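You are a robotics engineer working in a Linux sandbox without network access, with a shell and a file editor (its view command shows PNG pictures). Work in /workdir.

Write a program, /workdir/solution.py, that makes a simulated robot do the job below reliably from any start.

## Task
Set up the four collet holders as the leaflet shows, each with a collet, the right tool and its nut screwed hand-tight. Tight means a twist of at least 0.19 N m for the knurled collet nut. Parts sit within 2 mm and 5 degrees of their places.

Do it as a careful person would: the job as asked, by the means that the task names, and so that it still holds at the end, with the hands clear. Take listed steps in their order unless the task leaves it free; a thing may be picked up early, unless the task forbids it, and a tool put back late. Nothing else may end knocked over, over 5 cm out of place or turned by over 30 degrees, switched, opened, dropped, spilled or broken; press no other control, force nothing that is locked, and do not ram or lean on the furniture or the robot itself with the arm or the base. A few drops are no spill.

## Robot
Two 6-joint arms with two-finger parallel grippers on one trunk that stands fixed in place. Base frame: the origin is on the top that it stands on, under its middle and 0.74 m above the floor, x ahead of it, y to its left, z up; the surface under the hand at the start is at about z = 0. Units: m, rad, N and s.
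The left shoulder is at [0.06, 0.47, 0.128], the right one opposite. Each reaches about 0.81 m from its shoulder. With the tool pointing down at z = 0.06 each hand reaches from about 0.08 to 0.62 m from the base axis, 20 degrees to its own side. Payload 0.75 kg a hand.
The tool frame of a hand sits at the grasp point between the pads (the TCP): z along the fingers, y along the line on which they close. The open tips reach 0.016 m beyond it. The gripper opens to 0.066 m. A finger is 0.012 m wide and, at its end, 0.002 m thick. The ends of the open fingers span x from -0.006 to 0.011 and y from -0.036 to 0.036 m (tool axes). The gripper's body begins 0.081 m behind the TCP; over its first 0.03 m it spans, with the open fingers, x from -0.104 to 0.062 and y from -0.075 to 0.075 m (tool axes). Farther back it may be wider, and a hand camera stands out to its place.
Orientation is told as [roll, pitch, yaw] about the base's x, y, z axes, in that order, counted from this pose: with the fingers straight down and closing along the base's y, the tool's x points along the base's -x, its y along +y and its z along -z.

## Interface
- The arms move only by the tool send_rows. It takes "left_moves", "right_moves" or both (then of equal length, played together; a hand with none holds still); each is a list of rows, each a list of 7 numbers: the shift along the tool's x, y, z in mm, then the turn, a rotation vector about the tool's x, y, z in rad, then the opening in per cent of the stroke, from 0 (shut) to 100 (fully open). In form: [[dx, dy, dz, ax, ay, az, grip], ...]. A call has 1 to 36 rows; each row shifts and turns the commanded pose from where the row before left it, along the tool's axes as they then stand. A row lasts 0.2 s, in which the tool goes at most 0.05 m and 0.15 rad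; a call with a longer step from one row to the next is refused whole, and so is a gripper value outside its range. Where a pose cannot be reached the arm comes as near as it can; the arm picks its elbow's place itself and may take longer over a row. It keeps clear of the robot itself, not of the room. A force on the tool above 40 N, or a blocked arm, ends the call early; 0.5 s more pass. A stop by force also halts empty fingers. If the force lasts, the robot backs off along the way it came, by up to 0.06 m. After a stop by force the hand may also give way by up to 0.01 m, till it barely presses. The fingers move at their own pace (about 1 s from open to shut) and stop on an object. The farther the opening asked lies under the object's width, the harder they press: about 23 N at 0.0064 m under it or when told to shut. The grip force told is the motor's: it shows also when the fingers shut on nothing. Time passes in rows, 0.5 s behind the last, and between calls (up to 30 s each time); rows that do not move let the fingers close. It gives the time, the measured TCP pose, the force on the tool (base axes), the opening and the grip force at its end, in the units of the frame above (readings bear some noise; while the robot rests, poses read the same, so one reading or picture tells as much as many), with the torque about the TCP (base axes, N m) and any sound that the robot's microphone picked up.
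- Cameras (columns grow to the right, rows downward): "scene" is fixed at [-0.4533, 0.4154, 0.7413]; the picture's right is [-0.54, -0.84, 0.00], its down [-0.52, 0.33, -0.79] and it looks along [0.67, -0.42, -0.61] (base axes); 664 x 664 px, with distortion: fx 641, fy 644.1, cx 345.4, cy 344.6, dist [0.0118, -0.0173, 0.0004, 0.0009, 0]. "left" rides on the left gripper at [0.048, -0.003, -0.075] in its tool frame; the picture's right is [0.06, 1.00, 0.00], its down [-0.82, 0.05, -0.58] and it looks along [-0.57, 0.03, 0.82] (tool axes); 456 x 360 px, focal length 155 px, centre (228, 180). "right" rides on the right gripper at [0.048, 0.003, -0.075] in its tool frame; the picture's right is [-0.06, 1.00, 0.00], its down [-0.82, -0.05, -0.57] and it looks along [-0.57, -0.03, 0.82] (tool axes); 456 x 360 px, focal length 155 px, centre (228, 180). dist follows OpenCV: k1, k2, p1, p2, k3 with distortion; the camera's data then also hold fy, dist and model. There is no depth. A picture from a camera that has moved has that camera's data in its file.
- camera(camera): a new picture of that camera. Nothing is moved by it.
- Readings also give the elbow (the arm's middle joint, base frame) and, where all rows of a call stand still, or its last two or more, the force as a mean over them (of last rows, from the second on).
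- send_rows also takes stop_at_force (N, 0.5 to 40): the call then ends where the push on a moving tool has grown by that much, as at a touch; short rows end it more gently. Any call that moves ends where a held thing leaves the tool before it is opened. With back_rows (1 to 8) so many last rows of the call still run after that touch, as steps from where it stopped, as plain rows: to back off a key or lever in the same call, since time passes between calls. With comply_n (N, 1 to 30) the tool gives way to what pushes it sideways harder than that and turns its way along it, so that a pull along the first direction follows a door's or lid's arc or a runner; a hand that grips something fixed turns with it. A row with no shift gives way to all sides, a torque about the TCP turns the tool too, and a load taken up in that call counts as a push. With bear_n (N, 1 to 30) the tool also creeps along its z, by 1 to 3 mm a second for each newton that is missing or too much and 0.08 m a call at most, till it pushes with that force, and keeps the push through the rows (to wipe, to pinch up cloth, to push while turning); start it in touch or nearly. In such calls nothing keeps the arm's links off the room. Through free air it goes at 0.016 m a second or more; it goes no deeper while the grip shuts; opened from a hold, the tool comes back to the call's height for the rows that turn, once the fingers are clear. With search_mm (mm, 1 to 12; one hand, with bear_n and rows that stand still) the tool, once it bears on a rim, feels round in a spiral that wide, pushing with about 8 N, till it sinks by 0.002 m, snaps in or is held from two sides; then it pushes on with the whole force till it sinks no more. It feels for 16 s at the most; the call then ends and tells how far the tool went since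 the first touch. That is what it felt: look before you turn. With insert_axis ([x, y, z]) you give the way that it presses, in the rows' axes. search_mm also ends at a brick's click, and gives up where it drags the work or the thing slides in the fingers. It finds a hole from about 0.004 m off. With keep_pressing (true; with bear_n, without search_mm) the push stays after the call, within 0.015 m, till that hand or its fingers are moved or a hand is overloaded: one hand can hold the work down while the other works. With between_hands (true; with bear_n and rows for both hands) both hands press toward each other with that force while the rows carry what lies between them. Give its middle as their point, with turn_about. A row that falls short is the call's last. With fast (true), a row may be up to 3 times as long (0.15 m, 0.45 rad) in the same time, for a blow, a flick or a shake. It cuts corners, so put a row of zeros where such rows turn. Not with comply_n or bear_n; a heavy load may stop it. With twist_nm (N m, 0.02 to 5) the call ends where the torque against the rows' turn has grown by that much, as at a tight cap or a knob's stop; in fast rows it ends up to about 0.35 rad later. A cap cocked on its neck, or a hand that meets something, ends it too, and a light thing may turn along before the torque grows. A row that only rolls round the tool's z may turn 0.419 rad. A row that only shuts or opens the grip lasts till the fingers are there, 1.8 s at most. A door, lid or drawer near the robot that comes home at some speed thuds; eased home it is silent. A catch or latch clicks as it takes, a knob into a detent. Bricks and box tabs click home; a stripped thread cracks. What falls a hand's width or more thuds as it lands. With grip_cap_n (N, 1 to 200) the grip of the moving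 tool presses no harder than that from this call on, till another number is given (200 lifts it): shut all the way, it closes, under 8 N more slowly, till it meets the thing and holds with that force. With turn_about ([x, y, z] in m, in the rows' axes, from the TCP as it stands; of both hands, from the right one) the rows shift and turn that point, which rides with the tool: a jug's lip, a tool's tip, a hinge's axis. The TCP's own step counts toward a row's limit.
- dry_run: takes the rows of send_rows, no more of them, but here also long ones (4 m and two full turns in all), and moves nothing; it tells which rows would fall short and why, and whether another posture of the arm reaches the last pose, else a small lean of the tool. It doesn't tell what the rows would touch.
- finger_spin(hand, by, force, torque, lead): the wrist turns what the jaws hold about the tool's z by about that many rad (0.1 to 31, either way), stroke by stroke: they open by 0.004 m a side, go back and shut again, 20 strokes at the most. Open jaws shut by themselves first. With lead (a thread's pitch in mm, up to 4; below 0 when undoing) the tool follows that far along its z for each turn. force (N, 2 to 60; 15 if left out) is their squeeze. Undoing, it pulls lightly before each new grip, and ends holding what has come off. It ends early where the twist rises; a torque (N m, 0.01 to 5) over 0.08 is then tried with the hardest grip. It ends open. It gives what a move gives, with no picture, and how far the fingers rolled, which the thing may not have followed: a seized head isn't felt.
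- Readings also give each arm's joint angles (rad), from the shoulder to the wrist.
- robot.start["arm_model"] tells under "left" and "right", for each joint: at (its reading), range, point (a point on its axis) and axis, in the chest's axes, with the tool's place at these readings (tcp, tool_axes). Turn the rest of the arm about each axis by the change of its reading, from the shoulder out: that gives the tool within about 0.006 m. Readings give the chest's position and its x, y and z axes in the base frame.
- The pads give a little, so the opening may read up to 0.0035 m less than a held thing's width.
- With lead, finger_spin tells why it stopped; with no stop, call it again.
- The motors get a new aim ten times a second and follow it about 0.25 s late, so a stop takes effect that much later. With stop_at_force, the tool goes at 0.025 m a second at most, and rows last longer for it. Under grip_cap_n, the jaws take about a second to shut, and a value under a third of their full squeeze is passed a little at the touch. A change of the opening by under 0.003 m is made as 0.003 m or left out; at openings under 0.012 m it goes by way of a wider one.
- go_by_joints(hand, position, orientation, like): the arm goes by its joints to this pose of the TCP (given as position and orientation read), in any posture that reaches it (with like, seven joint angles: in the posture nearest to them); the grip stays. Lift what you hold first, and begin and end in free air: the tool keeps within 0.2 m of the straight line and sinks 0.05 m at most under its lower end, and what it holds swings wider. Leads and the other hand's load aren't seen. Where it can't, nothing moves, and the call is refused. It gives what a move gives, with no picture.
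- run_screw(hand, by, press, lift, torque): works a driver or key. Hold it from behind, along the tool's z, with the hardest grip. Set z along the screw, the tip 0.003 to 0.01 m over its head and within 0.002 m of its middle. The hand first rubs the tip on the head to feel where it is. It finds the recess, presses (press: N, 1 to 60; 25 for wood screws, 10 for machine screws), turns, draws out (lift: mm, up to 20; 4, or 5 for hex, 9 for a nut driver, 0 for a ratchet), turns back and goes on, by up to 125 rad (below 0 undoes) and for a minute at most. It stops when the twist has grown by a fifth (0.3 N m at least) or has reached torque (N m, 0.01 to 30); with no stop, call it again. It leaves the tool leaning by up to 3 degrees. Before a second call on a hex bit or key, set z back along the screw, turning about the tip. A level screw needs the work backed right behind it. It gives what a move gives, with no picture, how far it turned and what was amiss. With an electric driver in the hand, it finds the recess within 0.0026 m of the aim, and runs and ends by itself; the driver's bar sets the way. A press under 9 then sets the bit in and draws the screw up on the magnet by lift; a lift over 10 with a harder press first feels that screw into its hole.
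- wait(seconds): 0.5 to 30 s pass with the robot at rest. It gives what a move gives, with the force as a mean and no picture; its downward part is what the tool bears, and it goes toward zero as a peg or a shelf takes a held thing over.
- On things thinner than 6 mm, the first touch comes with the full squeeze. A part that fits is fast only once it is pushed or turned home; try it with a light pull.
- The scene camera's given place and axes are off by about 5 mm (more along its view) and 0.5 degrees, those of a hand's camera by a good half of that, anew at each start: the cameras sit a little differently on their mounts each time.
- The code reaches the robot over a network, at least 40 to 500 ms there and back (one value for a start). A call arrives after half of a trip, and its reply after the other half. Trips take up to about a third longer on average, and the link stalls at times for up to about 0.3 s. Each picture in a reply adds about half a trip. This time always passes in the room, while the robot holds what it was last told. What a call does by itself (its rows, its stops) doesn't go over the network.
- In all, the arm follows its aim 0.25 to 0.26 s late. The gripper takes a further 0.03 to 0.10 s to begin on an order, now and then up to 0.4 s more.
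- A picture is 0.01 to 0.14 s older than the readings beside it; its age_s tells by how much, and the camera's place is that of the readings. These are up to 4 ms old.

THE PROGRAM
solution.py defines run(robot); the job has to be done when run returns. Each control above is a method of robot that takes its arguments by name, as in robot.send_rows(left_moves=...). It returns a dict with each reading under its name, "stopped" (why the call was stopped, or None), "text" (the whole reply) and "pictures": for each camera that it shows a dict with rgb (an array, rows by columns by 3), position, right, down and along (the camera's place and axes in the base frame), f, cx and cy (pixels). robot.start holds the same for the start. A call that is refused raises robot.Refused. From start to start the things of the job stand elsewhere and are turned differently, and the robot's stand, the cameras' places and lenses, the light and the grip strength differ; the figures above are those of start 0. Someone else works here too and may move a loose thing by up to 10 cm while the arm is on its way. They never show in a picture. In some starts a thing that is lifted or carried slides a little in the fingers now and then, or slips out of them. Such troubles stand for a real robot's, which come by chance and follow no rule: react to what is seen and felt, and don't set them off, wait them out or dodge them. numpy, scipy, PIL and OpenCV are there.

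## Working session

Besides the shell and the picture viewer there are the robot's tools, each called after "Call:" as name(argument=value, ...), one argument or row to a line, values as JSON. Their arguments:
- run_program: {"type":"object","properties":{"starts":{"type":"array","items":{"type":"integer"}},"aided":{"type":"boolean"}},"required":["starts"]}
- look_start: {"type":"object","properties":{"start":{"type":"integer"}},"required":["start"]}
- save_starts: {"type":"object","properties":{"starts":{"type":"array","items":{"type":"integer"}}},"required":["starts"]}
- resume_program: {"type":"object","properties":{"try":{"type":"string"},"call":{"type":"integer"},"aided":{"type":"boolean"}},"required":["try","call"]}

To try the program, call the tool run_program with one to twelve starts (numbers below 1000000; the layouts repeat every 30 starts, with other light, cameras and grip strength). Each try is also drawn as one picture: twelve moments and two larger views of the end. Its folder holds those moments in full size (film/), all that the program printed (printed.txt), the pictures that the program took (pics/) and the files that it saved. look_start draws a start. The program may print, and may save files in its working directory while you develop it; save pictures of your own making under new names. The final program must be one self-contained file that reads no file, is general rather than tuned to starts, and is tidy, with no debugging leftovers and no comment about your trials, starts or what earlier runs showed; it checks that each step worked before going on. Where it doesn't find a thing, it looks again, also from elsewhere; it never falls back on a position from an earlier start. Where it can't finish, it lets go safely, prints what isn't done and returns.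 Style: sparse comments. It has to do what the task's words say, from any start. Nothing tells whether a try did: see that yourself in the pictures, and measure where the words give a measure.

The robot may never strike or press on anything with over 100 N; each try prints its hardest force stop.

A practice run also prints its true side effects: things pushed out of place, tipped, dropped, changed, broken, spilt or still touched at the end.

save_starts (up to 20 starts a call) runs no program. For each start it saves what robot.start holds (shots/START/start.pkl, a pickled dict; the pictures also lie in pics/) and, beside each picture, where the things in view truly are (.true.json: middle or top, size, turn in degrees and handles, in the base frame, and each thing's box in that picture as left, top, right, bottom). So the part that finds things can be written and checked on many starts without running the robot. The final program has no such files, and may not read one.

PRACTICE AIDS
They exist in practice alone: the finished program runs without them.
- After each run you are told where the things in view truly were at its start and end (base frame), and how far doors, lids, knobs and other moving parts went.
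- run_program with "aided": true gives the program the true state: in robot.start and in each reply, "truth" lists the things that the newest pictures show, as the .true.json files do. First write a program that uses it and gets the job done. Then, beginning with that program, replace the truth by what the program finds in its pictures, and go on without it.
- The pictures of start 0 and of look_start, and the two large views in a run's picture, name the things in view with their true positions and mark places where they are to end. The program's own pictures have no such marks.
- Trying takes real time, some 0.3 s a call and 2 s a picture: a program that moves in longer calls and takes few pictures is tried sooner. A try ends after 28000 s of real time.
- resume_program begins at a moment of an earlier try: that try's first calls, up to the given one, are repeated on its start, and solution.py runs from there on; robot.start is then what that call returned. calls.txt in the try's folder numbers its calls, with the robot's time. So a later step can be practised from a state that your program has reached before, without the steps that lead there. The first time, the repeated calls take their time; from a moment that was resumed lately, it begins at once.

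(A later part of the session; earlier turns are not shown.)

```bash
cd /workdir && wc -l dev/*.py solution.py && cat dev/p1.py
```

```text
    14 dev/an1.py
    12 dev/an2.py
    19 dev/an3.py
    29 dev/an4.py
    27 dev/an5.py
    18 dev/an6.py
    22 dev/an7.py
    11 dev/an8.py
    11 dev/an9.py
    36 dev/base.py
    17 dev/build.py
    13 dev/cl.py
    55 dev/dbg.py
   100 dev/edge0.py
    31 dev/kin.py
    13 dev/lay.py
    12 dev/ld.py
   392 dev/p1.py
   211 dev/p2.py
   233 dev/p3.py
   518 dev/p4.py
    25 dev/plot.py
     9 dev/sheet.py
    42 dev/t1.py
     6 dev/t2.py
    46 dev/t3.py
     6 dev/t4.py
    34 dev/t5.py
    28 dev/t6.py
    32 dev/x0.py
    33 dev/x1.py
    15 dev/x2.py
    30 dev/x3.py
    18 dev/x4.py
    17 dev/x5.py
    23 dev/x6.py
  1408 solution.py
  3566 total
"""Sets up the four collet holders: collets first, then tools, then nuts, as on the leaflet."""
from collections import namedtuple
from itertools import permutations, product

import cv2
import numpy as np
from numpy.linalg import norm
from scipy.spatial.transform import Rotation

MM = 0.001
DEG = np.pi / 180
UP = np.array([0.0, 0.0, 1.0])

RACK = (0.0332, 0.160, 0.035)       # half width, half length, height
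PITCH = 0.080
FLANGE_R, FLANGE_Z = 0.025, 0.0472
NOSE_R, MOUTH_R, NOSE_Z = 0.0152, 0.0126, 0.0771

COLLET_BLOCK, TOOL_BLOCK = 0.020, 0.032     # heights
BLOCK_HALF, BLOCK_HOLES = 0.050, np.array(list(product((-0.027, 0.027), (-0.027, 0.027), [0])))
LEAFLET_HALF, LEAFLET_TOP = 0.210, np.array([0.141, 0, 0.265])

# hold is the height on the part at which it is gripped, seat that of its foot in a holder.
Kind = namedtuple("Kind", "name radius height hold seat colour", defaults=[None])
COLLET = Kind("collet", 0.0125, 0.034, 0.0275, 0.055)
NUT = Kind("nut", 0.021, 0.024, 0.012, 0.068)
TOOLS = (Kind("silver spot drill", 0.006, 0.072, 0.054, 0.047, (0.7, 0.81, 1.05)),      # T1 to T4
         Kind("gold twist drill", 0.006, 0.085, 0.058, 0.047, (0.67, 0.62, 0.35)),
         Kind("brown countersink", 0.006, 0.073, 0.054, 0.047, (0.5, 0.33, 0.3)),
         Kind("black reamer", 0.006, 0.081, 0.058, 0.047, (0.3, 0.39, 0.62)))

ANY, BRIGHTER, DARKER, WARMER, COLDER = range(5)    # how the outer side of an edge differs


# ---------------------------------------------------------------- geometry

def turn(vector):
    return cv2.Rodrigues(np.asarray(vector, float))[0]


def turn_of(matrix):
    return Rotation.from_matrix(matrix).as_rotvec()


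def unit(vector):
    return vector / (norm(vector, axis=-1, keepdims=True) + 1e-12)


def cross(a, b):
    return a[..., [1, 2, 0]] * b[..., [2, 0, 1]] - a[..., [2, 0, 1]] * b[..., [1, 2, 0]]


def level(point, z=0.0):
    return np.array([point[0], point[1], z])


def heading(angle):
    return np.array([np.cos(angle), np.sin(angle), 0.0])


def bearing(vector):
    return np.arctan2(vector[1], vector[0])


def wrap(angle):
    return (angle + np.pi) % (2 * np.pi) - np.pi


class Pose:
    def __init__(self, p, R):
        self.p, self.R = np.asarray(p, float), np.asarray(R, float)

    def __matmul__(self, other):
        return Pose(self.out(other.p), self.R @ other.R)

    def out(self, points):
        return points @ self.R.T + self.p

    def into(self, points):
        return (points - self.p) @ self.R

    def inverse(self):
        return Pose(-self.p @ self.R, self.R.T)

    def moved(self, step, pivot=None):
        """Shifted by the step's first three numbers and turned by its last three."""
        R, pivot = turn(step[3:]), self.p if pivot is None else pivot
        return Pose(pivot + R @ (self.p - pivot) + step[:3], R @ self.R)

    def shifted(self, step):
        return Pose(self.p + step, self.R)

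    def step_to(self, other):
        return np.r_[other.p - self.p, turn_of(other.R @ self.R.T)]


def attitude(yaw, lean=0.0):
    """Hand axes with the camera facing along yaw and the fingers swung that way by lean."""
    return turn([0, 0, yaw]) @ turn([0, -lean, 0]) @ np.diag([-1.0, 1.0, -1.0])


def standing(x, y, yaw=0.0, z=0.0):
    return Pose([x, y, z], turn([0, 0, yaw]))


# ---------------------------------------------------------------- outlines
# An outline has a row for each sample: point (3), tangent (3), weight, contrast.
# Tangents run anticlockwise as seen, so that the outer side is on their right.

def samples(points, tangents, weight, contrast):
    out = np.empty((len(points), 8))
    out[:, :3], out[:, 3:6], out[:, 6], out[:, 7] = points, tangents, weight, contrast
    return out


def segment(a, b, count, weight=1.0, contrast=ANY):
    a, b = np.asarray(a, float), np.asarray(b, float)
    return samples(a + (b - a) * (np.arange(count)[:, None] + 0.5) / count, unit(b - a), weight, contrast)


def ring(centre, radius, count, weight=1.0, contrast=ANY):
    angle = np.arange(count) * 2 * np.pi / count
    x, y, z = np.cos(angle), np.sin(angle), np.zeros(count)
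    return samples(centre + radius * np.c_[x, y, z], np.c_[-y, x, z], weight, contrast)


def facing(outline, eye):
    """Cosine between a level outline's outer side and the way to the eye."""
    return (cross(outline[:, 3:6], UP) * unit(eye - outline[:, :3])).sum(1)


def flanks(centre, low, high, eye, count, weight=1.0, contrast=ANY):
    """Side contours of an upright cone; low and high are (radius, z)."""
    (r0, z0), (r1, z1) = low, high
    away = eye - centre
    cosine = (r0 + (r1 - r0) * (eye[2] - z0) / (z1 - z0)) / (norm(away[:2]) + 1e-9)
    spread = np.arccos(np.clip(cosine, -1, 1))
    lines = []
    for side in (1, -1):
        out = heading(bearing(away) + side * spread)
        ends = [level(centre, z0) + r0 * out, level(centre, z1) + r1 * out][::side]
        lines.append(segment(*ends, count, weight * (abs(cosine) < 0.9), contrast))
    return np.vstack(lines)


def box_outline(half_x, half_y, height, eye, gap):
    corners = np.array([[half_x, half_y, 0], [-half_x, half_y, 0], [-half_x, -half_y, 0], [half_x, -half_y, 0]])
    lines = []
    for a, b in zip(corners, np.roll(corners, -1, 0)):
        seen = cross(b - a, UP) @ (eye - a) > 0
        count = round(norm(b - a) / gap)
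        lines.append(segment(a, b, count, 0.6 * seen, WARMER))
        lines.append(segment(a + height * UP, b + height * UP, count, 1.0 - seen, WARMER))
    return np.vstack(lines)


def hide(outline, eye, posts):
    """Drops what lies behind upright cylinders, given as (centre, radius, bottom, top)."""
    points = outline[:, :3]
    sight = eye - points
    rise = np.where(abs(sight[:, 2]) < 1e-6, 1e-6, sight[:, 2])
    for centre, radius, bottom, top in posts:
        ends = np.sort(np.clip((np.array([[bottom], [top]]) - points[:, 2]) / rise, 0, 1), 0)
        offset = centre[:2] - points[:, :2]
        t = np.clip((offset * sight[:, :2]).sum(1) / ((sight[:, :2] ** 2).sum(1) + 1e-12), *ends)
        outline[(ends[1] > 0.004) & (norm(t[:, None] * sight[:, :2] - offset, axis=1) < radius), 6] = 0
    return outline


def holder_place(index):
    return np.array([0.0, (1.5 - index) * PITCH, 0.0])


def rack_outline(eye, loads=(None,) * 4):
    """In the rack's frame; loads gives the cylinders that stand on each holder."""
    lines, posts = [box_outline(*RACK, eye, 0.006)], []
    for index, load in enumerate(loads):
        place = holder_place(index)
        lines.append(ring(place + FLANGE_Z * UP, FLANGE_R, 40, 1.0, DARKER))
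        lines.append(ring(place + NOSE_Z * UP, NOSE_R, 32, 0.7, DARKER))
        lines.append(ring(place + NOSE_Z * UP, MOUTH_R, 32, 0.0 if load else 1.0, BRIGHTER))
        posts += [(place, FLANGE_R + MM, RACK[2], FLANGE_Z), (place, NOSE_R + MM, FLANGE_Z, NOSE_Z)]
        posts += [(place, *cylinder) for cylinder in load or ()]
    return hide(np.vstack(lines), eye, posts)


def block_outline(height, eye):
    radius = 0.0068 if height == TOOL_BLOCK else 0.0112
    holes = [ring(hole + height * UP, radius, 16, 0.3, BRIGHTER) for hole in BLOCK_HOLES]
    return np.vstack([box_outline(BLOCK_HALF, BLOCK_HALF, height, eye, 0.004), *holes])


def part_outline(kind, eye):
    """In a frame at the middle of the part's foot."""
    top = kind.height * UP
    if kind is COLLET:
        shoulder = ring(top - 3.0 * MM * UP, 12.4 * MM, 32, 0.5)
        shoulder[:, 6] *= facing(shoulder, eye) > -0.45
        return np.vstack([ring(top - 1.0 * MM * UP, 6.1 * MM, 24, 1.0, BRIGHTER), shoulder])
    if kind is not NUT:
        foot = ring(MM * UP, kind.radius - 0.6 * MM, 24)
        foot[:, 6] *= facing(foot, eye) > 0.05
        return np.vstack([foot, flanks(np.zeros(3), (kind.radius, MM), (kind.radius, 0.045), eye, 20)])
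    rim, foot = ring(top - 2 * MM * UP, 20.7 * MM, 48, 1.0, BRIGHTER), ring(MM * UP, 20.7 * MM, 48, 0.3, BRIGHTER)
    rim[:, 6] *= np.where(facing(rim, eye) < 0, 1, 0.3)
    foot[:, 6] *= facing(foot, eye) > 0.1
    return np.vstack([ring(top, 10 * MM, 28), rim, foot])


def column(radius, bottom, top, gap=0.008):
    """Points on the wall of an upright cylinder."""
    count = max(6, int(2 * np.pi * radius / gap))
    return np.vstack([ring(z * UP, radius, count)[:, :3] for z in np.linspace(bottom, top, int((top - bottom) / gap) + 2)])


def sheet(corner, across, along, gap=0.012):
    """Points on a parallelogram."""
    u, v = np.meshgrid(*(np.linspace(0, 1, int(norm(side) / gap) + 2) for side in (across, along)))
    return corner + np.outer(u, across) + np.outer(v, along)


# A finger's inner face (two corners on its far edge, one at the near tip) and its outer edge.
FINGER = np.array([[-9.3, 0, -40], [-0.6, 0, 16], [7, 0, 16], [7, 10.2, 16], [15.6, 28.3, -26]]) * MM


def finger_corners(width, side):
    return (FINGER + [0, width / 2, 0]) * [1, side, 1]


def finger_outline(width):
    lines = []
    for side in (1, -1):
        root, far, near, edge, back = finger_corners(width, side)
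        for a, b, count in (((root + 2 * far) / 3, far, 14), (far, near, 8), (edge, (edge + back) / 2, 20)):
            lines.append(segment(*[a, b][::-side], count, 1.0, BRIGHTER))
    return np.vstack(lines)


# ---------------------------------------------------------------- pictures

def lookup(image, pixels):
    flat = pixels.reshape(-1, 2).astype(np.float32)
    count = len(flat)
    flat = np.resize(flat, (count // 1024 + 1, 1024, 2))
    values = cv2.remap(image, flat, None, cv2.INTER_LINEAR)
    return values.reshape(-1, *image.shape[2:])[:count].reshape(*pixels.shape[:-1], *image.shape[2:])


class Picture:
    """A hand camera's picture, with its colours taken relative to the bench top."""

    def __init__(self, data, width):
        self.f, self.centre = data["f"], np.array([data["cx"], data["cy"]]) - 0.5
        self.width = width
        rgb = cv2.GaussianBlur(data["rgb"].astype(np.float32), (0, 0), 0.5) + 4
        wood = (rgb[..., 0] > 1.3 * rgb[..., 2]) & (rgb[..., 0] > rgb[..., 1]) & (rgb[..., 1] > 70)
        self.colour = rgb / (np.median(rgb[wood], 0) if wood.sum() > 500 else np.float32([200, 155, 110]))
        self.light = self.colour.mean(2)
        self.cold = (self.colour[..., 2] - self.colour[..., 0]) / (self.colour[..., 2] + self.colour[..., 0])
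        self.free = np.zeros(rgb.shape[:2], np.float32)
        self.free[2:-2, 2:-2] = 1
        self.pose = None

    def pixels(self, points):
        return points[..., :2] / np.maximum(points[..., 2:], 0.005) * self.f + self.centre

    def project(self, points):
        return self.pixels(self.pose.into(points))

    def on_plane(self, pixels, z):
        flat = (pixels - self.centre) / self.f
        rays = np.concatenate([flat, np.ones_like(flat[..., :1])], -1) @ self.pose.R.T
        return self.pose.p + rays * (z - self.pose.p[2]) / np.minimum(rays[..., 2:], -1e-3)

    def mask_fingers(self, mount):
        mask = np.zeros(self.free.shape, np.uint8)
        for side in (1, -1):
            root, far, near, edge, back = self.pixels(mount.into(finger_corners(self.width, side)))
            root = far + 4 * (root - far)
            tip = (near + edge) / 2 - [0, 2]
            rim = [self.centre[0] + side * 400, back[1] - 14 + side * 400 * mount.R[0, 0]]
            shape = np.array([root, far, near, tip, edge, back, back - [0, 6], rim, [rim[0], root[1]]])
            cv2.fillPoly(mask, [np.round(shape * 16).astype(np.int32)], 1, shift=4)
        self.free[cv2.dilate(mask, np.ones((5, 5), np.uint8)) > 0] = 0

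    def cover(self, points):
        """Marks what is hidden by the hull of some points, given in camera axes."""
        hull = cv2.convexHull(np.round(self.pixels(points)).astype(np.int32))
        cv2.fillConvexPoly(self.free, hull, 0)

    def sample(self, image, points):
        """The image's values at some places, and whether these are in view."""
        pixels = self.project(points)
        return lookup(image, pixels), lookup(self.free, pixels) > 0.99

    def trace(self, outline, frame):
        """Pixels and outward normals of an outline whose frame is given in camera axes."""
        points = frame.out(outline[:, :3])
        pixels = self.pixels(points)
        along = unit(self.pixels(points + 1e-4 * outline[:, 3:6] @ frame.R.T) - pixels)
        return pixels, np.c_[-along[:, 1], along[:, 0]]

    def contrast(self, pixels, normals, kind, reach):
        step = lookup(self.colour, pixels + reach * normals) - lookup(self.colour, pixels - reach * normals)
        lighter, warmer = step.sum(-1), step[..., 0] - step[..., 2]
        right = np.choose(kind.astype(int), [1.0, lighter, -lighter, warmer, -warmer]) > 0
        return np.sqrt((step ** 2).sum(-1) / 3) * right * (lookup(self.free, pixels) > 0.99)

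    def edges(self, pixels, normals, kind, window):
        """Distance along each normal to the likeliest edge, and that edge's clearness."""
        offsets = np.arange(-2.5 * window - 0.5, 2.5 * window + 0.6, 0.25)
        profile = self.contrast(pixels[:, None] + offsets[:, None] * normals[:, None], normals[:, None],
                                kind[:, None], 0.6)
        before, middle, after = profile[:, :-2], profile[:, 1:-1], profile[:, 2:]
        peaks = middle * ((middle >= before) & (middle > after) & (before > 0) & (after > 0))
        best = (np.minimum(peaks, 0.3) * np.exp(-0.5 * (offsets[1:-1] / window) ** 2)).argmax(1)
        a, b, c, peak = (values[np.arange(len(best)), best] for values in (before, middle, after, peaks))
        shift = np.clip((a - c) / (2 * (a - 2 * b + c) - 1e-9), -0.5, 0.5)
        return offsets[best + 1] + 0.25 * shift, np.clip((peak - 0.025) / 0.1, 0, 1)


class Fit:
    """Fits model(x) -> (outline, its frame in camera axes) to a picture; x starts at 0 with covariance prior."""

    def __init__(self, picture, model, prior, tries=3, noise=1.0):
        self.picture, self.model, self.noise = picture, model, noise
        self.prior = np.diag(np.square(prior)) if np.ndim(prior) == 1 else prior
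        results = [self.refine(x) for x in self.seeds(tries)]
        _, self.score, self.seen, self.x, self.information = max(results, key=lambda result: result[0])

    def linearise(self, x):
        outline, frame = self.model(x)
        pixels, normals = self.picture.trace(outline, frame)
        slopes = []
        for step in np.eye(len(x)) * 1e-5:
            other, frame = self.model(x + step)
            slopes.append((self.picture.pixels(frame.out(other[:, :3])) - pixels) * 1e5)
        keep = (outline[:, 6] > 0) & (abs(pixels - self.picture.centre) < self.picture.centre + 15).all(1)
        return outline[keep], pixels[keep], normals[keep], np.stack(slopes, -1)[keep]

    def seeds(self, count):
        """Best places on a grid over the three directions in which the outline is least certain."""
        start = np.zeros(len(self.prior))
        outline, pixels, normals, slopes = self.linearise(start)
        if len(outline) < 8:
            return [start]
        root = np.linalg.cholesky(self.prior)
        across = np.einsum("ni,nij->nj", normals, slopes) @ root
        _, spans, modes = np.linalg.svd(across / np.sqrt(len(across)), full_matrices=False)
        spans, modes = spans[:3], modes[:3]
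        gap = max(0.8, (np.prod(np.maximum(5.5 * spans, 1)) / 3000) ** (1 / len(spans)))
        axes = [np.arange(-n, n + 1) * gap / max(span, 1e-9) for span in spans for n in [int(2.8 * span / gap)]]
        grid = np.stack(np.meshgrid(*axes), -1).reshape(-1, len(axes))
        grid = grid[norm(grid, axis=1) < 3.3]
        places = grid @ modes @ root.T
        some = slice(None, None, len(outline) // 160 + 1)
        moved = pixels[some] + np.einsum("nij,kj->kni", slopes[some], places)
        strength = self.picture.contrast(moved, normals[some], outline[some, 7], max(1.0, 0.7 * gap))
        score = np.minimum(strength, 0.3) @ outline[some, 6] * (1 - 0.01 * (grid ** 2).sum(1))
        chosen = []
        while len(chosen) < count and score.max() > 0:
            best = score.argmax()
            chosen.append(places[best])
            score[norm((grid - grid[best]) * spans, axis=1) < 1.9 * gap] = 0
        return chosen or [start]

    def refine(self, x):
        stiffness = np.linalg.inv(self.prior)
        for window in (2.2, 1.8, 1.4, 1.1, 0.9, 0.8):
            outline, pixels, normals, slopes = self.linearise(x)
            if len(outline) < 8:
                return -np.inf, 0.0, 0.0, x, 0 * stiffness
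            miss, clear = self.picture.edges(pixels, normals, outline[:, 7], window)
            across = np.einsum("ni,nij->nj", normals, slopes)
            step = np.zeros(len(x))
            for _ in range(3):
                weight = outline[:, 6] * clear / (1 + ((miss - across @ step) / (0.7 * window)) ** 2)
                information = across.T @ (across * weight[:, None]) / self.noise ** 2
                step = np.linalg.solve(information + stiffness,
                                       across.T @ (weight * miss) / self.noise ** 2 - stiffness @ x)
            x = x + step
        seen = outline[:, 6] @ (lookup(self.picture.free, pixels) > 0.99)
        support = outline[:, 6] @ (clear * np.exp(-0.5 * ((miss - across @ step) / 0.7) ** 2))
        return support - 0.5 * x @ stiffness @ x, support / (seen + 1e-9), seen, x, information

    def spread(self):
        return np.sqrt(np.diag(np.linalg.inv(self.information + np.linalg.inv(self.prior))))


def given_pose(data):
    axes = np.c_[data["right"], data["down"], data["along"]]
    return Pose(data["position"], Rotation.from_matrix(axes).as_matrix())
```

```bash
cd /workdir && cat dev/p2.py dev/p3.py
```

```text
from p1 import *  #DEV


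# ---------------------------------------------------------------- calibration

JOINTS = [0, 1, 3, 4, 5, 6]
# Expected errors of an arm: joint zeros, foot, link lengths, hand's offset and turn, what is left at one place.
ARM_ERRORS = np.r_[np.array([1, 1.5, 1.5, 3, 3, 3]) * DEG, [6 * MM] * 3, [3 * MM] * 2, [2 * MM] * 3, [0.5 * DEG] * 3,
                   [1 * MM] * 3, [0.25 * DEG] * 3]


def skew(v):
    return np.array([[0, -v[2], v[1]], [v[2], 0, -v[0]], [-v[1], v[0], 0]])


class Chain:
    """An arm's kinematics, as read or with given errors."""

    def __init__(self, start, side):
        model, chest = start["arm_model"][side], np.array(start["chest position"])
        self.zero = np.array(model["at"])[JOINTS]
        self.range = np.array(model["range"])[JOINTS]
        self.points = np.array(model["point"])[JOINTS] + chest
        self.axes = unit(np.array(model["axis"], float)[JOINTS])
        self.tool = Pose(model["tcp"] + chest, Rotation.from_matrix(np.transpose(model["tool_axes"])).as_matrix())

    def forward(self, q, error=np.zeros(len(ARM_ERRORS))):
        """The hand's pose, its slopes by the errors (the first six are also those by the joints), and the joints."""
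        link, points, axes = Pose(np.zeros(3), np.eye(3)), np.empty((6, 3)), np.empty((6, 3))
        for i, angle in enumerate(q + error[:6] - self.zero):
            points[i], axes[i] = link.out(self.points[i]), link.R @ self.axes[i]
            R = turn(self.axes[i] * angle)
            link = link @ Pose(self.points[i] - R @ self.points[i], R)
        hand = link @ self.tool
        slopes = np.zeros((6, len(error)))
        slopes[:, :6] = np.c_[cross(axes, hand.p - points), axes].T
        slopes[:3, 6:9] = np.eye(3)
        slopes[:3, 9:11] = unit(points[[2, 4]] - points[[1, 2]]).T
        slopes[:3, 11:14] = slopes[3:, 14:17] = hand.R
        slopes[:, 17:] = np.eye(6)
        return hand.moved(slopes[:, 6:] @ error[6:]), slopes, points

    def inverse(self, goal, q, error=np.zeros(len(ARM_ERRORS))):
        """Joint angles for a pose, or None where it is out of reach."""
        for _ in range(25):
            hand, slopes, _ = self.forward(q, error)
            miss, J = hand.step_to(goal), slopes[:, :6]
            if abs(miss).max() < 2e-6:
                return q
            step = np.linalg.solve(J.T @ J + 1e-6 * np.eye(6), J.T @ miss)
            q = q + step * min(1, 0.5 / abs(step).max())
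        return None


class Calibration:
    """Kalman filter over the rack's place and both arms' errors, fed by sightings of the rack."""

    def __init__(self):
        count = len(ARM_ERRORS)
        self.parts = {"left": slice(3, 3 + count), "right": slice(3 + count, 3 + 2 * count)}
        self.x = np.r_[0.3, np.zeros(2 + 2 * count)]
        self.P = np.diag(np.r_[0.3, 0.3, 1.0, ARM_ERRORS, ARM_ERRORS] ** 2)
        self.seen_from = {}

    def rack(self):
        return standing(*self.x[:3])

    def error(self, side):
        return self.x[self.parts[side]]

    def wander(self, side, hand):
        """Forgets the part of the error that belongs to the place of the last sighting."""
        step = self.seen_from.get(side, hand).step_to(hand)
        kept = np.exp(-0.02 - norm(step[:3]) / 0.15 - norm(step[3:]))
        local = np.arange(-6, 0) + self.parts[side].stop
        self.x[local] *= kept
        self.P[local] *= kept
        self.P[:, local] *= kept
        self.P[local, local] += (1 - kept ** 2) * ARM_ERRORS[-6:] ** 2
        self.seen_from[side] = hand

    def sight(self, side, hand, slopes):
        """How the rack seems to shift and turn, seen from the hand, with each state."""
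        lever = np.eye(6)
        lever[:3, 3:] = skew(hand.p - self.rack().p)
        H = np.zeros((6, len(self.x)))
        H[[0, 1, 5], [0, 1, 2]] = 1
        H[:, self.parts[side]] = -lever @ slopes
        return H

    def update(self, H, surprise, noise):
        gain = np.linalg.solve(H @ self.P @ H.T + noise, H @ self.P).T
        self.x = self.x + gain @ surprise
        rest = np.eye(len(self.x)) - gain @ H
        self.P = rest @ self.P @ rest.T + gain @ noise @ gain.T


# ---------------------------------------------------------------- finding things

def lattice(centre, half, gap):
    """A level square of points; rows run along x, columns along y."""
    steps = np.arange(-round(half / gap), round(half / gap) + 1) * gap
    return centre + np.stack(np.broadcast_arrays(steps[:, None], steps, 0), -1)


def mosaic(pictures, feature, points):
    """A feature's mean over the pictures that show each point, else 0."""
    total, count = 0, 1e-3
    for picture in pictures:
        values, seen = picture.sample(feature(picture).astype(np.float32), points)
        weight = seen * unit(picture.pose.p - points)[..., 2] ** 3
        total, count = total + values * weight, count + weight
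    return total / count


def match(image, template):
    return cv2.filter2D(image.astype(np.float32), -1, template.astype(np.float32), borderType=cv2.BORDER_CONSTANT)


def best_match(points, layers, templates, half, yaws):
    """Score and frame where templates(x, y), one for each layer, agree best with the layers."""
    cells = lattice(np.zeros(3), half, points[1, 0, 0] - points[0, 0, 0])
    best = (-np.inf, None)
    for yaw in yaws:
        patterns = templates(*(cells @ turn([0, 0, yaw]))[..., :2].transpose(2, 0, 1))
        score = sum(map(match, layers, patterns)) / sum(abs(pattern).sum() for pattern in patterns)
        if score.max() > best[0]:
            best = (score.max(), standing(*points.reshape(-1, 3)[score.argmax(), :2], yaw))
    return best


def steel(picture):
    return (picture.cold > 0.12) & (picture.cold < 0.5)


def guess_rack(picture):
    """The likeliest frame of the rack: a grey-blue bar with four bright holders on it."""
    def templates(x, y):
        inside = (abs(x) < RACK[0]) & (abs(y) < RACK[1])
        around = (abs(x) < RACK[0] + 0.025) & (abs(y) < RACK[1] + 0.025) & ~inside
        holders = np.hypot(x, abs(abs(y) - PITCH) - PITCH / 2) < 0.022
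        return inside - 0.7 * around, 2.0 * holders - 0.8 * inside

    points = lattice([0.3, 0, RACK[2]], 0.38, 0.004)
    bar = mosaic([picture], lambda view: steel(view) * 2 - 1, points)
    shine = mosaic([picture], lambda view: steel(view) * np.clip(4 * view.light - 3, -1, 1), points + 0.02 * UP)
    return best_match(points, (bar, shine), templates, 0.2, np.arange(-45, 46, 3) * DEG)[1]


def guess_leaflet(pictures):
    """The frame of the leaflet's lower edge, where white paper meets the bench; x points behind it."""
    def templates(x, y):
        paper = (x > 0) & (x < 0.02) & (abs(y) < LEAFLET_HALF)
        bench = (abs(x + 0.005) < 0.015) & (abs(y) < LEAFLET_HALF + 0.04) & ~paper
        return [paper - 0.7 * bench]

    def white(view):
        return steel(view) * np.clip(4 * view.light - 3, 0, 1) * 2 - 1

    points = lattice([0.35, 0, 0], 0.5, 0.005)
    score, frame = best_match(points, [mosaic(pictures, white, points)], templates, 0.26, np.arange(-50, 51, 2) * DEG)
    return frame if score > 0.4 else None


def guess_blocks(pictures):
    """Frames of the blue squares."""
    def templates(x, y):
        reach = np.maximum(abs(x), abs(y))
        return [1.5 * (reach < BLOCK_HALF) - 0.5 * (reach < BLOCK_HALF + 0.02)]

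    points = lattice([0.25, 0, 0.026], 0.6, 0.004)
    blue, found = mosaic(pictures, lambda view: (view.cold > 0.47) * 2 - 1, points), []
    for _ in range(2):
        score, frame = best_match(points, [blue], templates, 0.1, np.arange(-45, 45, 5) * DEG)
        if score > 0.3:
            found.append(frame)
            blue[norm(points - frame.p, axis=-1) < 0.085] = -1
    return found


def tip_colour(pictures, hole):
    """Mean colour of what stands in a hole of the tool block, and the share of it that is not blue."""
    points = hole + column(0.003, 0.062, 0.074, 0.003)
    colours = []
    for picture in pictures:
        colour, seen = picture.sample(picture.colour, points)
        if seen.all() and unit(picture.pose.p - hole)[2] > 0.8:
            colours.append(colour)
    return np.vstack(colours) if colours else np.zeros((0, 3))


def spots(picture, kind, z):
    """Places on a level where a round thing as large as the kind stands out, with their strengths."""
    gap = 0.002
    points = lattice(level(picture.pose.p, z), min(0.32, 1.3 * picture.pose.p[2]), gap)
    if kind is NUT:
        feature = np.clip((0.75 - picture.light) / 0.25, 0, 1) * (picture.cold < 0.45)
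    else:
        feature = np.clip(np.minimum(picture.cold - 0.02, 0.5 - picture.cold) / 0.1, 0, 1)
    values, seen = picture.sample(feature.astype(np.float32), points)
    values = np.where(seen, values, 0.5)
    cells = lattice(np.zeros(3), kind.radius + 0.018, gap)
    reach = norm(cells, axis=-1)
    core = (reach < 0.9 * kind.radius) & (reach > 0.45 * kind.radius)
    belt = (reach > kind.radius + 0.007) & (reach < kind.radius + 0.017)
    sector = np.round(np.arctan2(cells[..., 0], cells[..., 1]) / (np.pi / 4)) % 8
    around = np.sort([match(values, part / part.sum()) for part in (belt & (sector == k) for k in range(8))], 0)
    strength = match(values * seen, core / core.sum()) - around[3:6].mean(0) - 0.2 * around[6:].mean(0)
    peaks = (strength > 0.45) & (strength == cv2.dilate(strength, np.ones((13, 13), np.uint8)))
    peaks[:16] = peaks[-16:] = peaks[:, :16] = peaks[:, -16:] = False
    return zip(points[peaks], strength[peaks])
from p2 import *  #DEV


# ---------------------------------------------------------------- arms

STROKE, TIP = 0.066, 0.016
PAD = np.array([2.5, 0, 9]) * MM                    # where parts are held, in the hand's frame
PLAY = np.array([2.5, 11, 4.5, 2, 2, 2]) * 0.001    # half of each joint's dead band
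STICKY = np.array([0.1, 0.08, 0.01, 0.002, 0.002, 0.002])    # how much each joint is spared in small moves
REACH, WRIST = 0.592, 0.200


class Trouble(Exception):
    """A step did not work."""


def straight(a, b, gap=0.036):
    step = a.step_to(b)
    count = int(max(norm(step[:3]) / gap, norm(step[3:]) / 0.125)) + 1
    return [a.moved(step * (k + 1) / count) for k in range(count)]


def hand_gap(hand, opening, points):
    """Room between the hand and some points or the bench; the fingers' share counts double."""
    def box(*spans):
        return np.sqrt(sum(np.maximum(np.maximum(low - v, v - high), 0) ** 2 for v, low, high in spans)).min()

    x, y, z = hand.into(points).T
    y, depth = abs(y), np.clip(TIP - z, 0, 0.097)
    fingers = box((x, -MM - 0.16 * depth, 7 * MM + 0.3 * depth), (z, -0.081, TIP),
                  (y, opening / 2, opening / 2 + np.minimum(3 * MM + 0.55 * depth, 0.042)))
    body = box((x, -0.104, 0.062), (y, 0, 0.075), (z, -0.22, -0.081))
    camera = box((x, 0.03, 0.066), (y, 0, 0.025), (z, -0.1, -0.07))
    bench = hand.out(np.array(list(product((-0.104, 0.066), (-0.075, 0.075), [-0.075]))))[:, 2].min()
    return min(2 * fingers, body, camera, bench)


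class Arm:
    """Moves one hand to true poses, allowing for the arm's errors and the play in its joints."""

    def __init__(self, robot, side, calibration):
        self.robot, self.side, self.calibration = robot, side, calibration
        self.sign = 1 if side == "left" else -1
        self.chain = Chain(robot.start, side)
        self.shoulder = self.chain.points[1]
        self.note(robot.start)
        self.aim, self.slack, self.opening = self.q, np.zeros(6), self.width
        self.given_mount = self.chain.forward(self.q)[0].inverse() @ given_pose(robot.start["pictures"][side])
        self.mount, self.mount_fits = self.given_mount, []
        self.part = self.held = None

    def note(self, reply):
        self.q = np.array(reply[self.side + "_joint angles"])[JOINTS]
        self.width = reply[self.side + "_gripper_width"]
        self.twist = reply[self.side + "_wrist_torque"][2]

    @property
    def pose(self):
        return self.chain.forward(self.q, self.calibration.error(self.side))[0]

    def polar(self, hand):
        """A pose as bearing and distance from the shoulder, height, and yaw from that bearing, roll and pitch."""
        out = hand.p - self.shoulder
        yaw, roll, pitch = Rotation.from_matrix(hand.R @ attitude(0)).as_euler("ZXY")
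        return np.array([bearing(out), norm(out[:2]), hand.p[2], wrap(yaw - bearing(out)), roll, pitch])

    def from_polar(self, angle, distance, z, yaw, roll, pitch):
        R = turn([0, 0, angle + yaw]) @ turn([roll, 0, 0]) @ attitude(0, -pitch)
        return Pose(level(self.shoulder, z) + distance * heading(angle), R)

    def headroom(self, hand):
        """How far the hand could rise from a pose before the arm is stretched out."""
        wrist = hand.p - WRIST * hand.R[:, 2] - self.shoulder
        spare = REACH ** 2 - wrist[0] ** 2 - wrist[1] ** 2
        return np.sqrt(spare) - wrist[2] if spare > 0 else -1.0

    def joints_along(self, poses):
        path, q = [], self.q
        for pose in poses:
            q = self.chain.inverse(pose, q, self.calibration.error(self.side))
            if q is None or (q < self.chain.range[:, 0] + 0.03).any() or (q > self.chain.range[:, 1] - 0.03).any():
                return None
            path.append(q)
        return path

    def commands(self, path):
        """Joint commands for a path, each with the side of the dead band that it leans on."""
        sag, slack, commands = self.aim - self.q - self.slack, self.slack, []
        for before, q in zip([self.q] + path, path):
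            slack = np.clip(slack + 6 * (q - before), -PLAY, PLAY)
            commands.append((q + sag + slack, slack))
        return commands

    def rows(self, aims):
        hands = [self.chain.forward(aim)[0] for aim in [self.aim] + aims]
        steps = [a.inverse() @ b for a, b in zip(hands, hands[1:])]
        grip = min(100.0, 100 * self.opening / STROKE)
        return [[*(step.p / MM).tolist(), *turn_of(step.R).tolist(), grip] for step in steps]

    def can_follow(self, poses):
        path = self.joints_along(poses)
        if path is None:
            return False
        aims = [aim for aim, _ in self.commands(path)][::-(len(path) // 30 + 1)][::-1]
        try:
            return "every row is in reach" in self.robot.dry_run(**{self.side + "_moves": self.rows(aims)})
        except self.robot.Refused:
            return False

    def can_reach(self, goal, rise):
        """Whether the hand can come down to a pose from that far above it, whatever lies between."""
        a, b = self.polar(self.pose), self.polar(goal.shifted(rise * UP))
        poses = [self.from_polar(*(a + (b - a) * share)) for share in np.linspace(0.1, 1, 10)]
        poses = [pose.shifted(min(0.15, self.headroom(pose), max(0, 0.2 - pose.p[2])) * UP) for pose in poses]
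        return self.can_follow(poses + straight(poses[-1], goal, 0.05))

    def send(self, rows, aim, slack):
        reply = self.robot.send_rows(**{self.side + "_moves": rows})
        MOVES.append((self.side, self.aim, self.q, [aim], np.array(reply[self.side + "_joint angles"])[JOINTS], CTX["robot"].n, reply[self.side + "_ft_force"], self.opening))  #DEV
        self.note(reply)
        self.aim, self.slack = aim, slack
        lag = self.chain.forward(self.q)[0].step_to(self.chain.forward(aim)[0])
        if reply["stopped"] or norm(lag[:3]) > 0.04 or norm(lag[3:]) > 0.15:
            self.aim, self.slack = self.q, np.zeros(6)
            raise Trouble(reply["stopped"] or "the arm fell short")
        if self.part and self.width < self.part.kind.radius:
            raise Trouble(f"the {self.part.kind.name} slipped out")

    def play(self, commands):
        for first in range(0, len(commands), 36):
            some = commands[first:first + 36]
            self.send(self.rows([aim for aim, _ in some]), *some[-1])

    def follow(self, poses):
        path = self.joints_along(poses)
        if path is None:
            raise Trouble("a pose is out of reach")
        self.play(self.commands(path))

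    def move(self, goal, gap=0.02):
        self.follow(straight(self.pose, goal, gap))

    def rise(self, height, gap=0.02):
        self.move(self.pose.shifted(min(height, self.headroom(self.pose) + 0.01) * UP), gap)

    def miss(self, goal):
        """The step from the held part's foot, or else from the pads, to where that lies at a goal."""
        hand, point = self.pose, self.held.p if self.part else PAD
        return np.r_[goal.out(point) - hand.out(point), turn_of(goal.R @ hand.R.T)]

    def nudge(self, goal):
        """A small move, made mostly by the elbow and wrist, as the shoulder sticks and jumps."""
        hand, slopes, _ = self.chain.forward(self.q, self.calibration.error(self.side))
        J, weight = slopes[:, :6], np.array([1, 1, 0.5, 0.05, 0.05, 0.05])
        J[:3] += cross(J[3:].T, hand.R @ (self.held.p if self.part else PAD)).T
        step = np.linalg.lstsq(np.vstack([J * weight[:, None], np.diag(STICKY)]),
                               np.r_[self.miss(goal) * weight, np.zeros(6)], rcond=None)[0]
        self.play(self.commands([self.q + step]))

    def settle(self, goal, within=0.7 * MM):
        for _ in range(6):
            miss = self.miss(goal)
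            if norm(miss[:3]) > 5 * MM or norm(miss[3:]) > 1.5 * DEG:
                self.move(goal)
            elif norm(miss[:3] * [1, 1, 0.4]) > within:
                self.nudge(goal)
            else:
                break

    def roll(self, angle, sink=0.0):
        """Turns the wrist alone; screwing in is positive."""
        count = int(abs(angle) / 0.41) + 1
        hand = self.chain.forward(self.aim)[0] @ Pose(sink * UP, turn(angle * UP))
        aim = self.chain.inverse(hand, self.aim - angle * np.eye(6)[5])
        row = [0, 0, sink / MM / count, 0, 0, angle / count, 100 * self.opening / STROKE]
        self.send([[float(value) for value in row]] * count, self.aim if aim is None else aim, self.slack)

    def grip(self, opening):
        self.opening = opening
        self.play([(self.aim, self.slack)])

    def look(self):
        picture = Picture(self.robot.camera(camera=self.side)["pictures"][self.side], self.width)
        if self.width > 0.06 and len(self.mount_fits) < 5:
            fit = Fit(picture, lambda x: (finger_outline(self.width), self.given_mount.moved(x).inverse()),
                      [2 * MM] * 3 + [0.25 * DEG] * 3, noise=0.5)
            if fit.score > 0.6:
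                self.mount_fits.append(fit.x)
                self.mount = self.given_mount.moved(np.median(self.mount_fits, 0))
        picture.mask_fingers(self.mount)
        picture.arm, picture.q = self, self.q
        self.calibration.wander(self.side, self.pose)
        self.place(picture)
        keep(self, picture)  #DEV
        return picture

    def place(self, picture):
        """Gives a picture its pose by the present calibration; returns how that shifts the rack in it."""
        hand, slopes, _ = self.chain.forward(picture.q, self.calibration.error(self.side))
        picture.pose = hand @ self.mount
        return self.calibration.sight(self.side, hand, slopes)

    def sight_rack(self, picture, loads, tries=3):
        """Improves the calibration from the rack in a picture; tells whether it was seen well."""
        H = self.place(picture)
        rack, camera, prior = self.calibration.rack(), picture.pose.inverse(), H @ self.calibration.P @ H.T

        def model(x):
            frame = camera @ rack.moved(x)
            return rack_outline(frame.inverse().p, loads), frame

        fit = Fit(picture, model, prior, tries)
        trace("rack", picture, fit)  #DEV
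        if fit.score < 0.4 or fit.seen < 50:
            return False
        spread = np.linalg.inv(fit.information + np.eye(6))
        self.calibration.update(H, fit.x + spread @ np.linalg.solve(prior, fit.x), 4 * spread)
        self.place(picture)
        return True

    def find_rack(self, picture, loads):
        state, guess = self.calibration, guess_rack(picture)
        kept, yaw = (state.x.copy(), state.P.copy()), bearing(guess.R[:, 0])
        if state.P[0, 0] > 0.05 ** 2:
            state.x[:3] = guess.p[0], guess.p[1], yaw
        across = np.zeros((3, 6))
        across[:2, :3], across[2, 5] = np.linalg.svd([guess.p - picture.pose.p])[2][1:], 1
        state.update(across @ self.place(picture), across @ state.rack().step_to(guess),
                     np.diag([0.008, 0.008, 2.5 * DEG]) ** 2)
        if self.sight_rack(picture, loads, tries=8):
            return True
        state.x, state.P = kept
        return False
```

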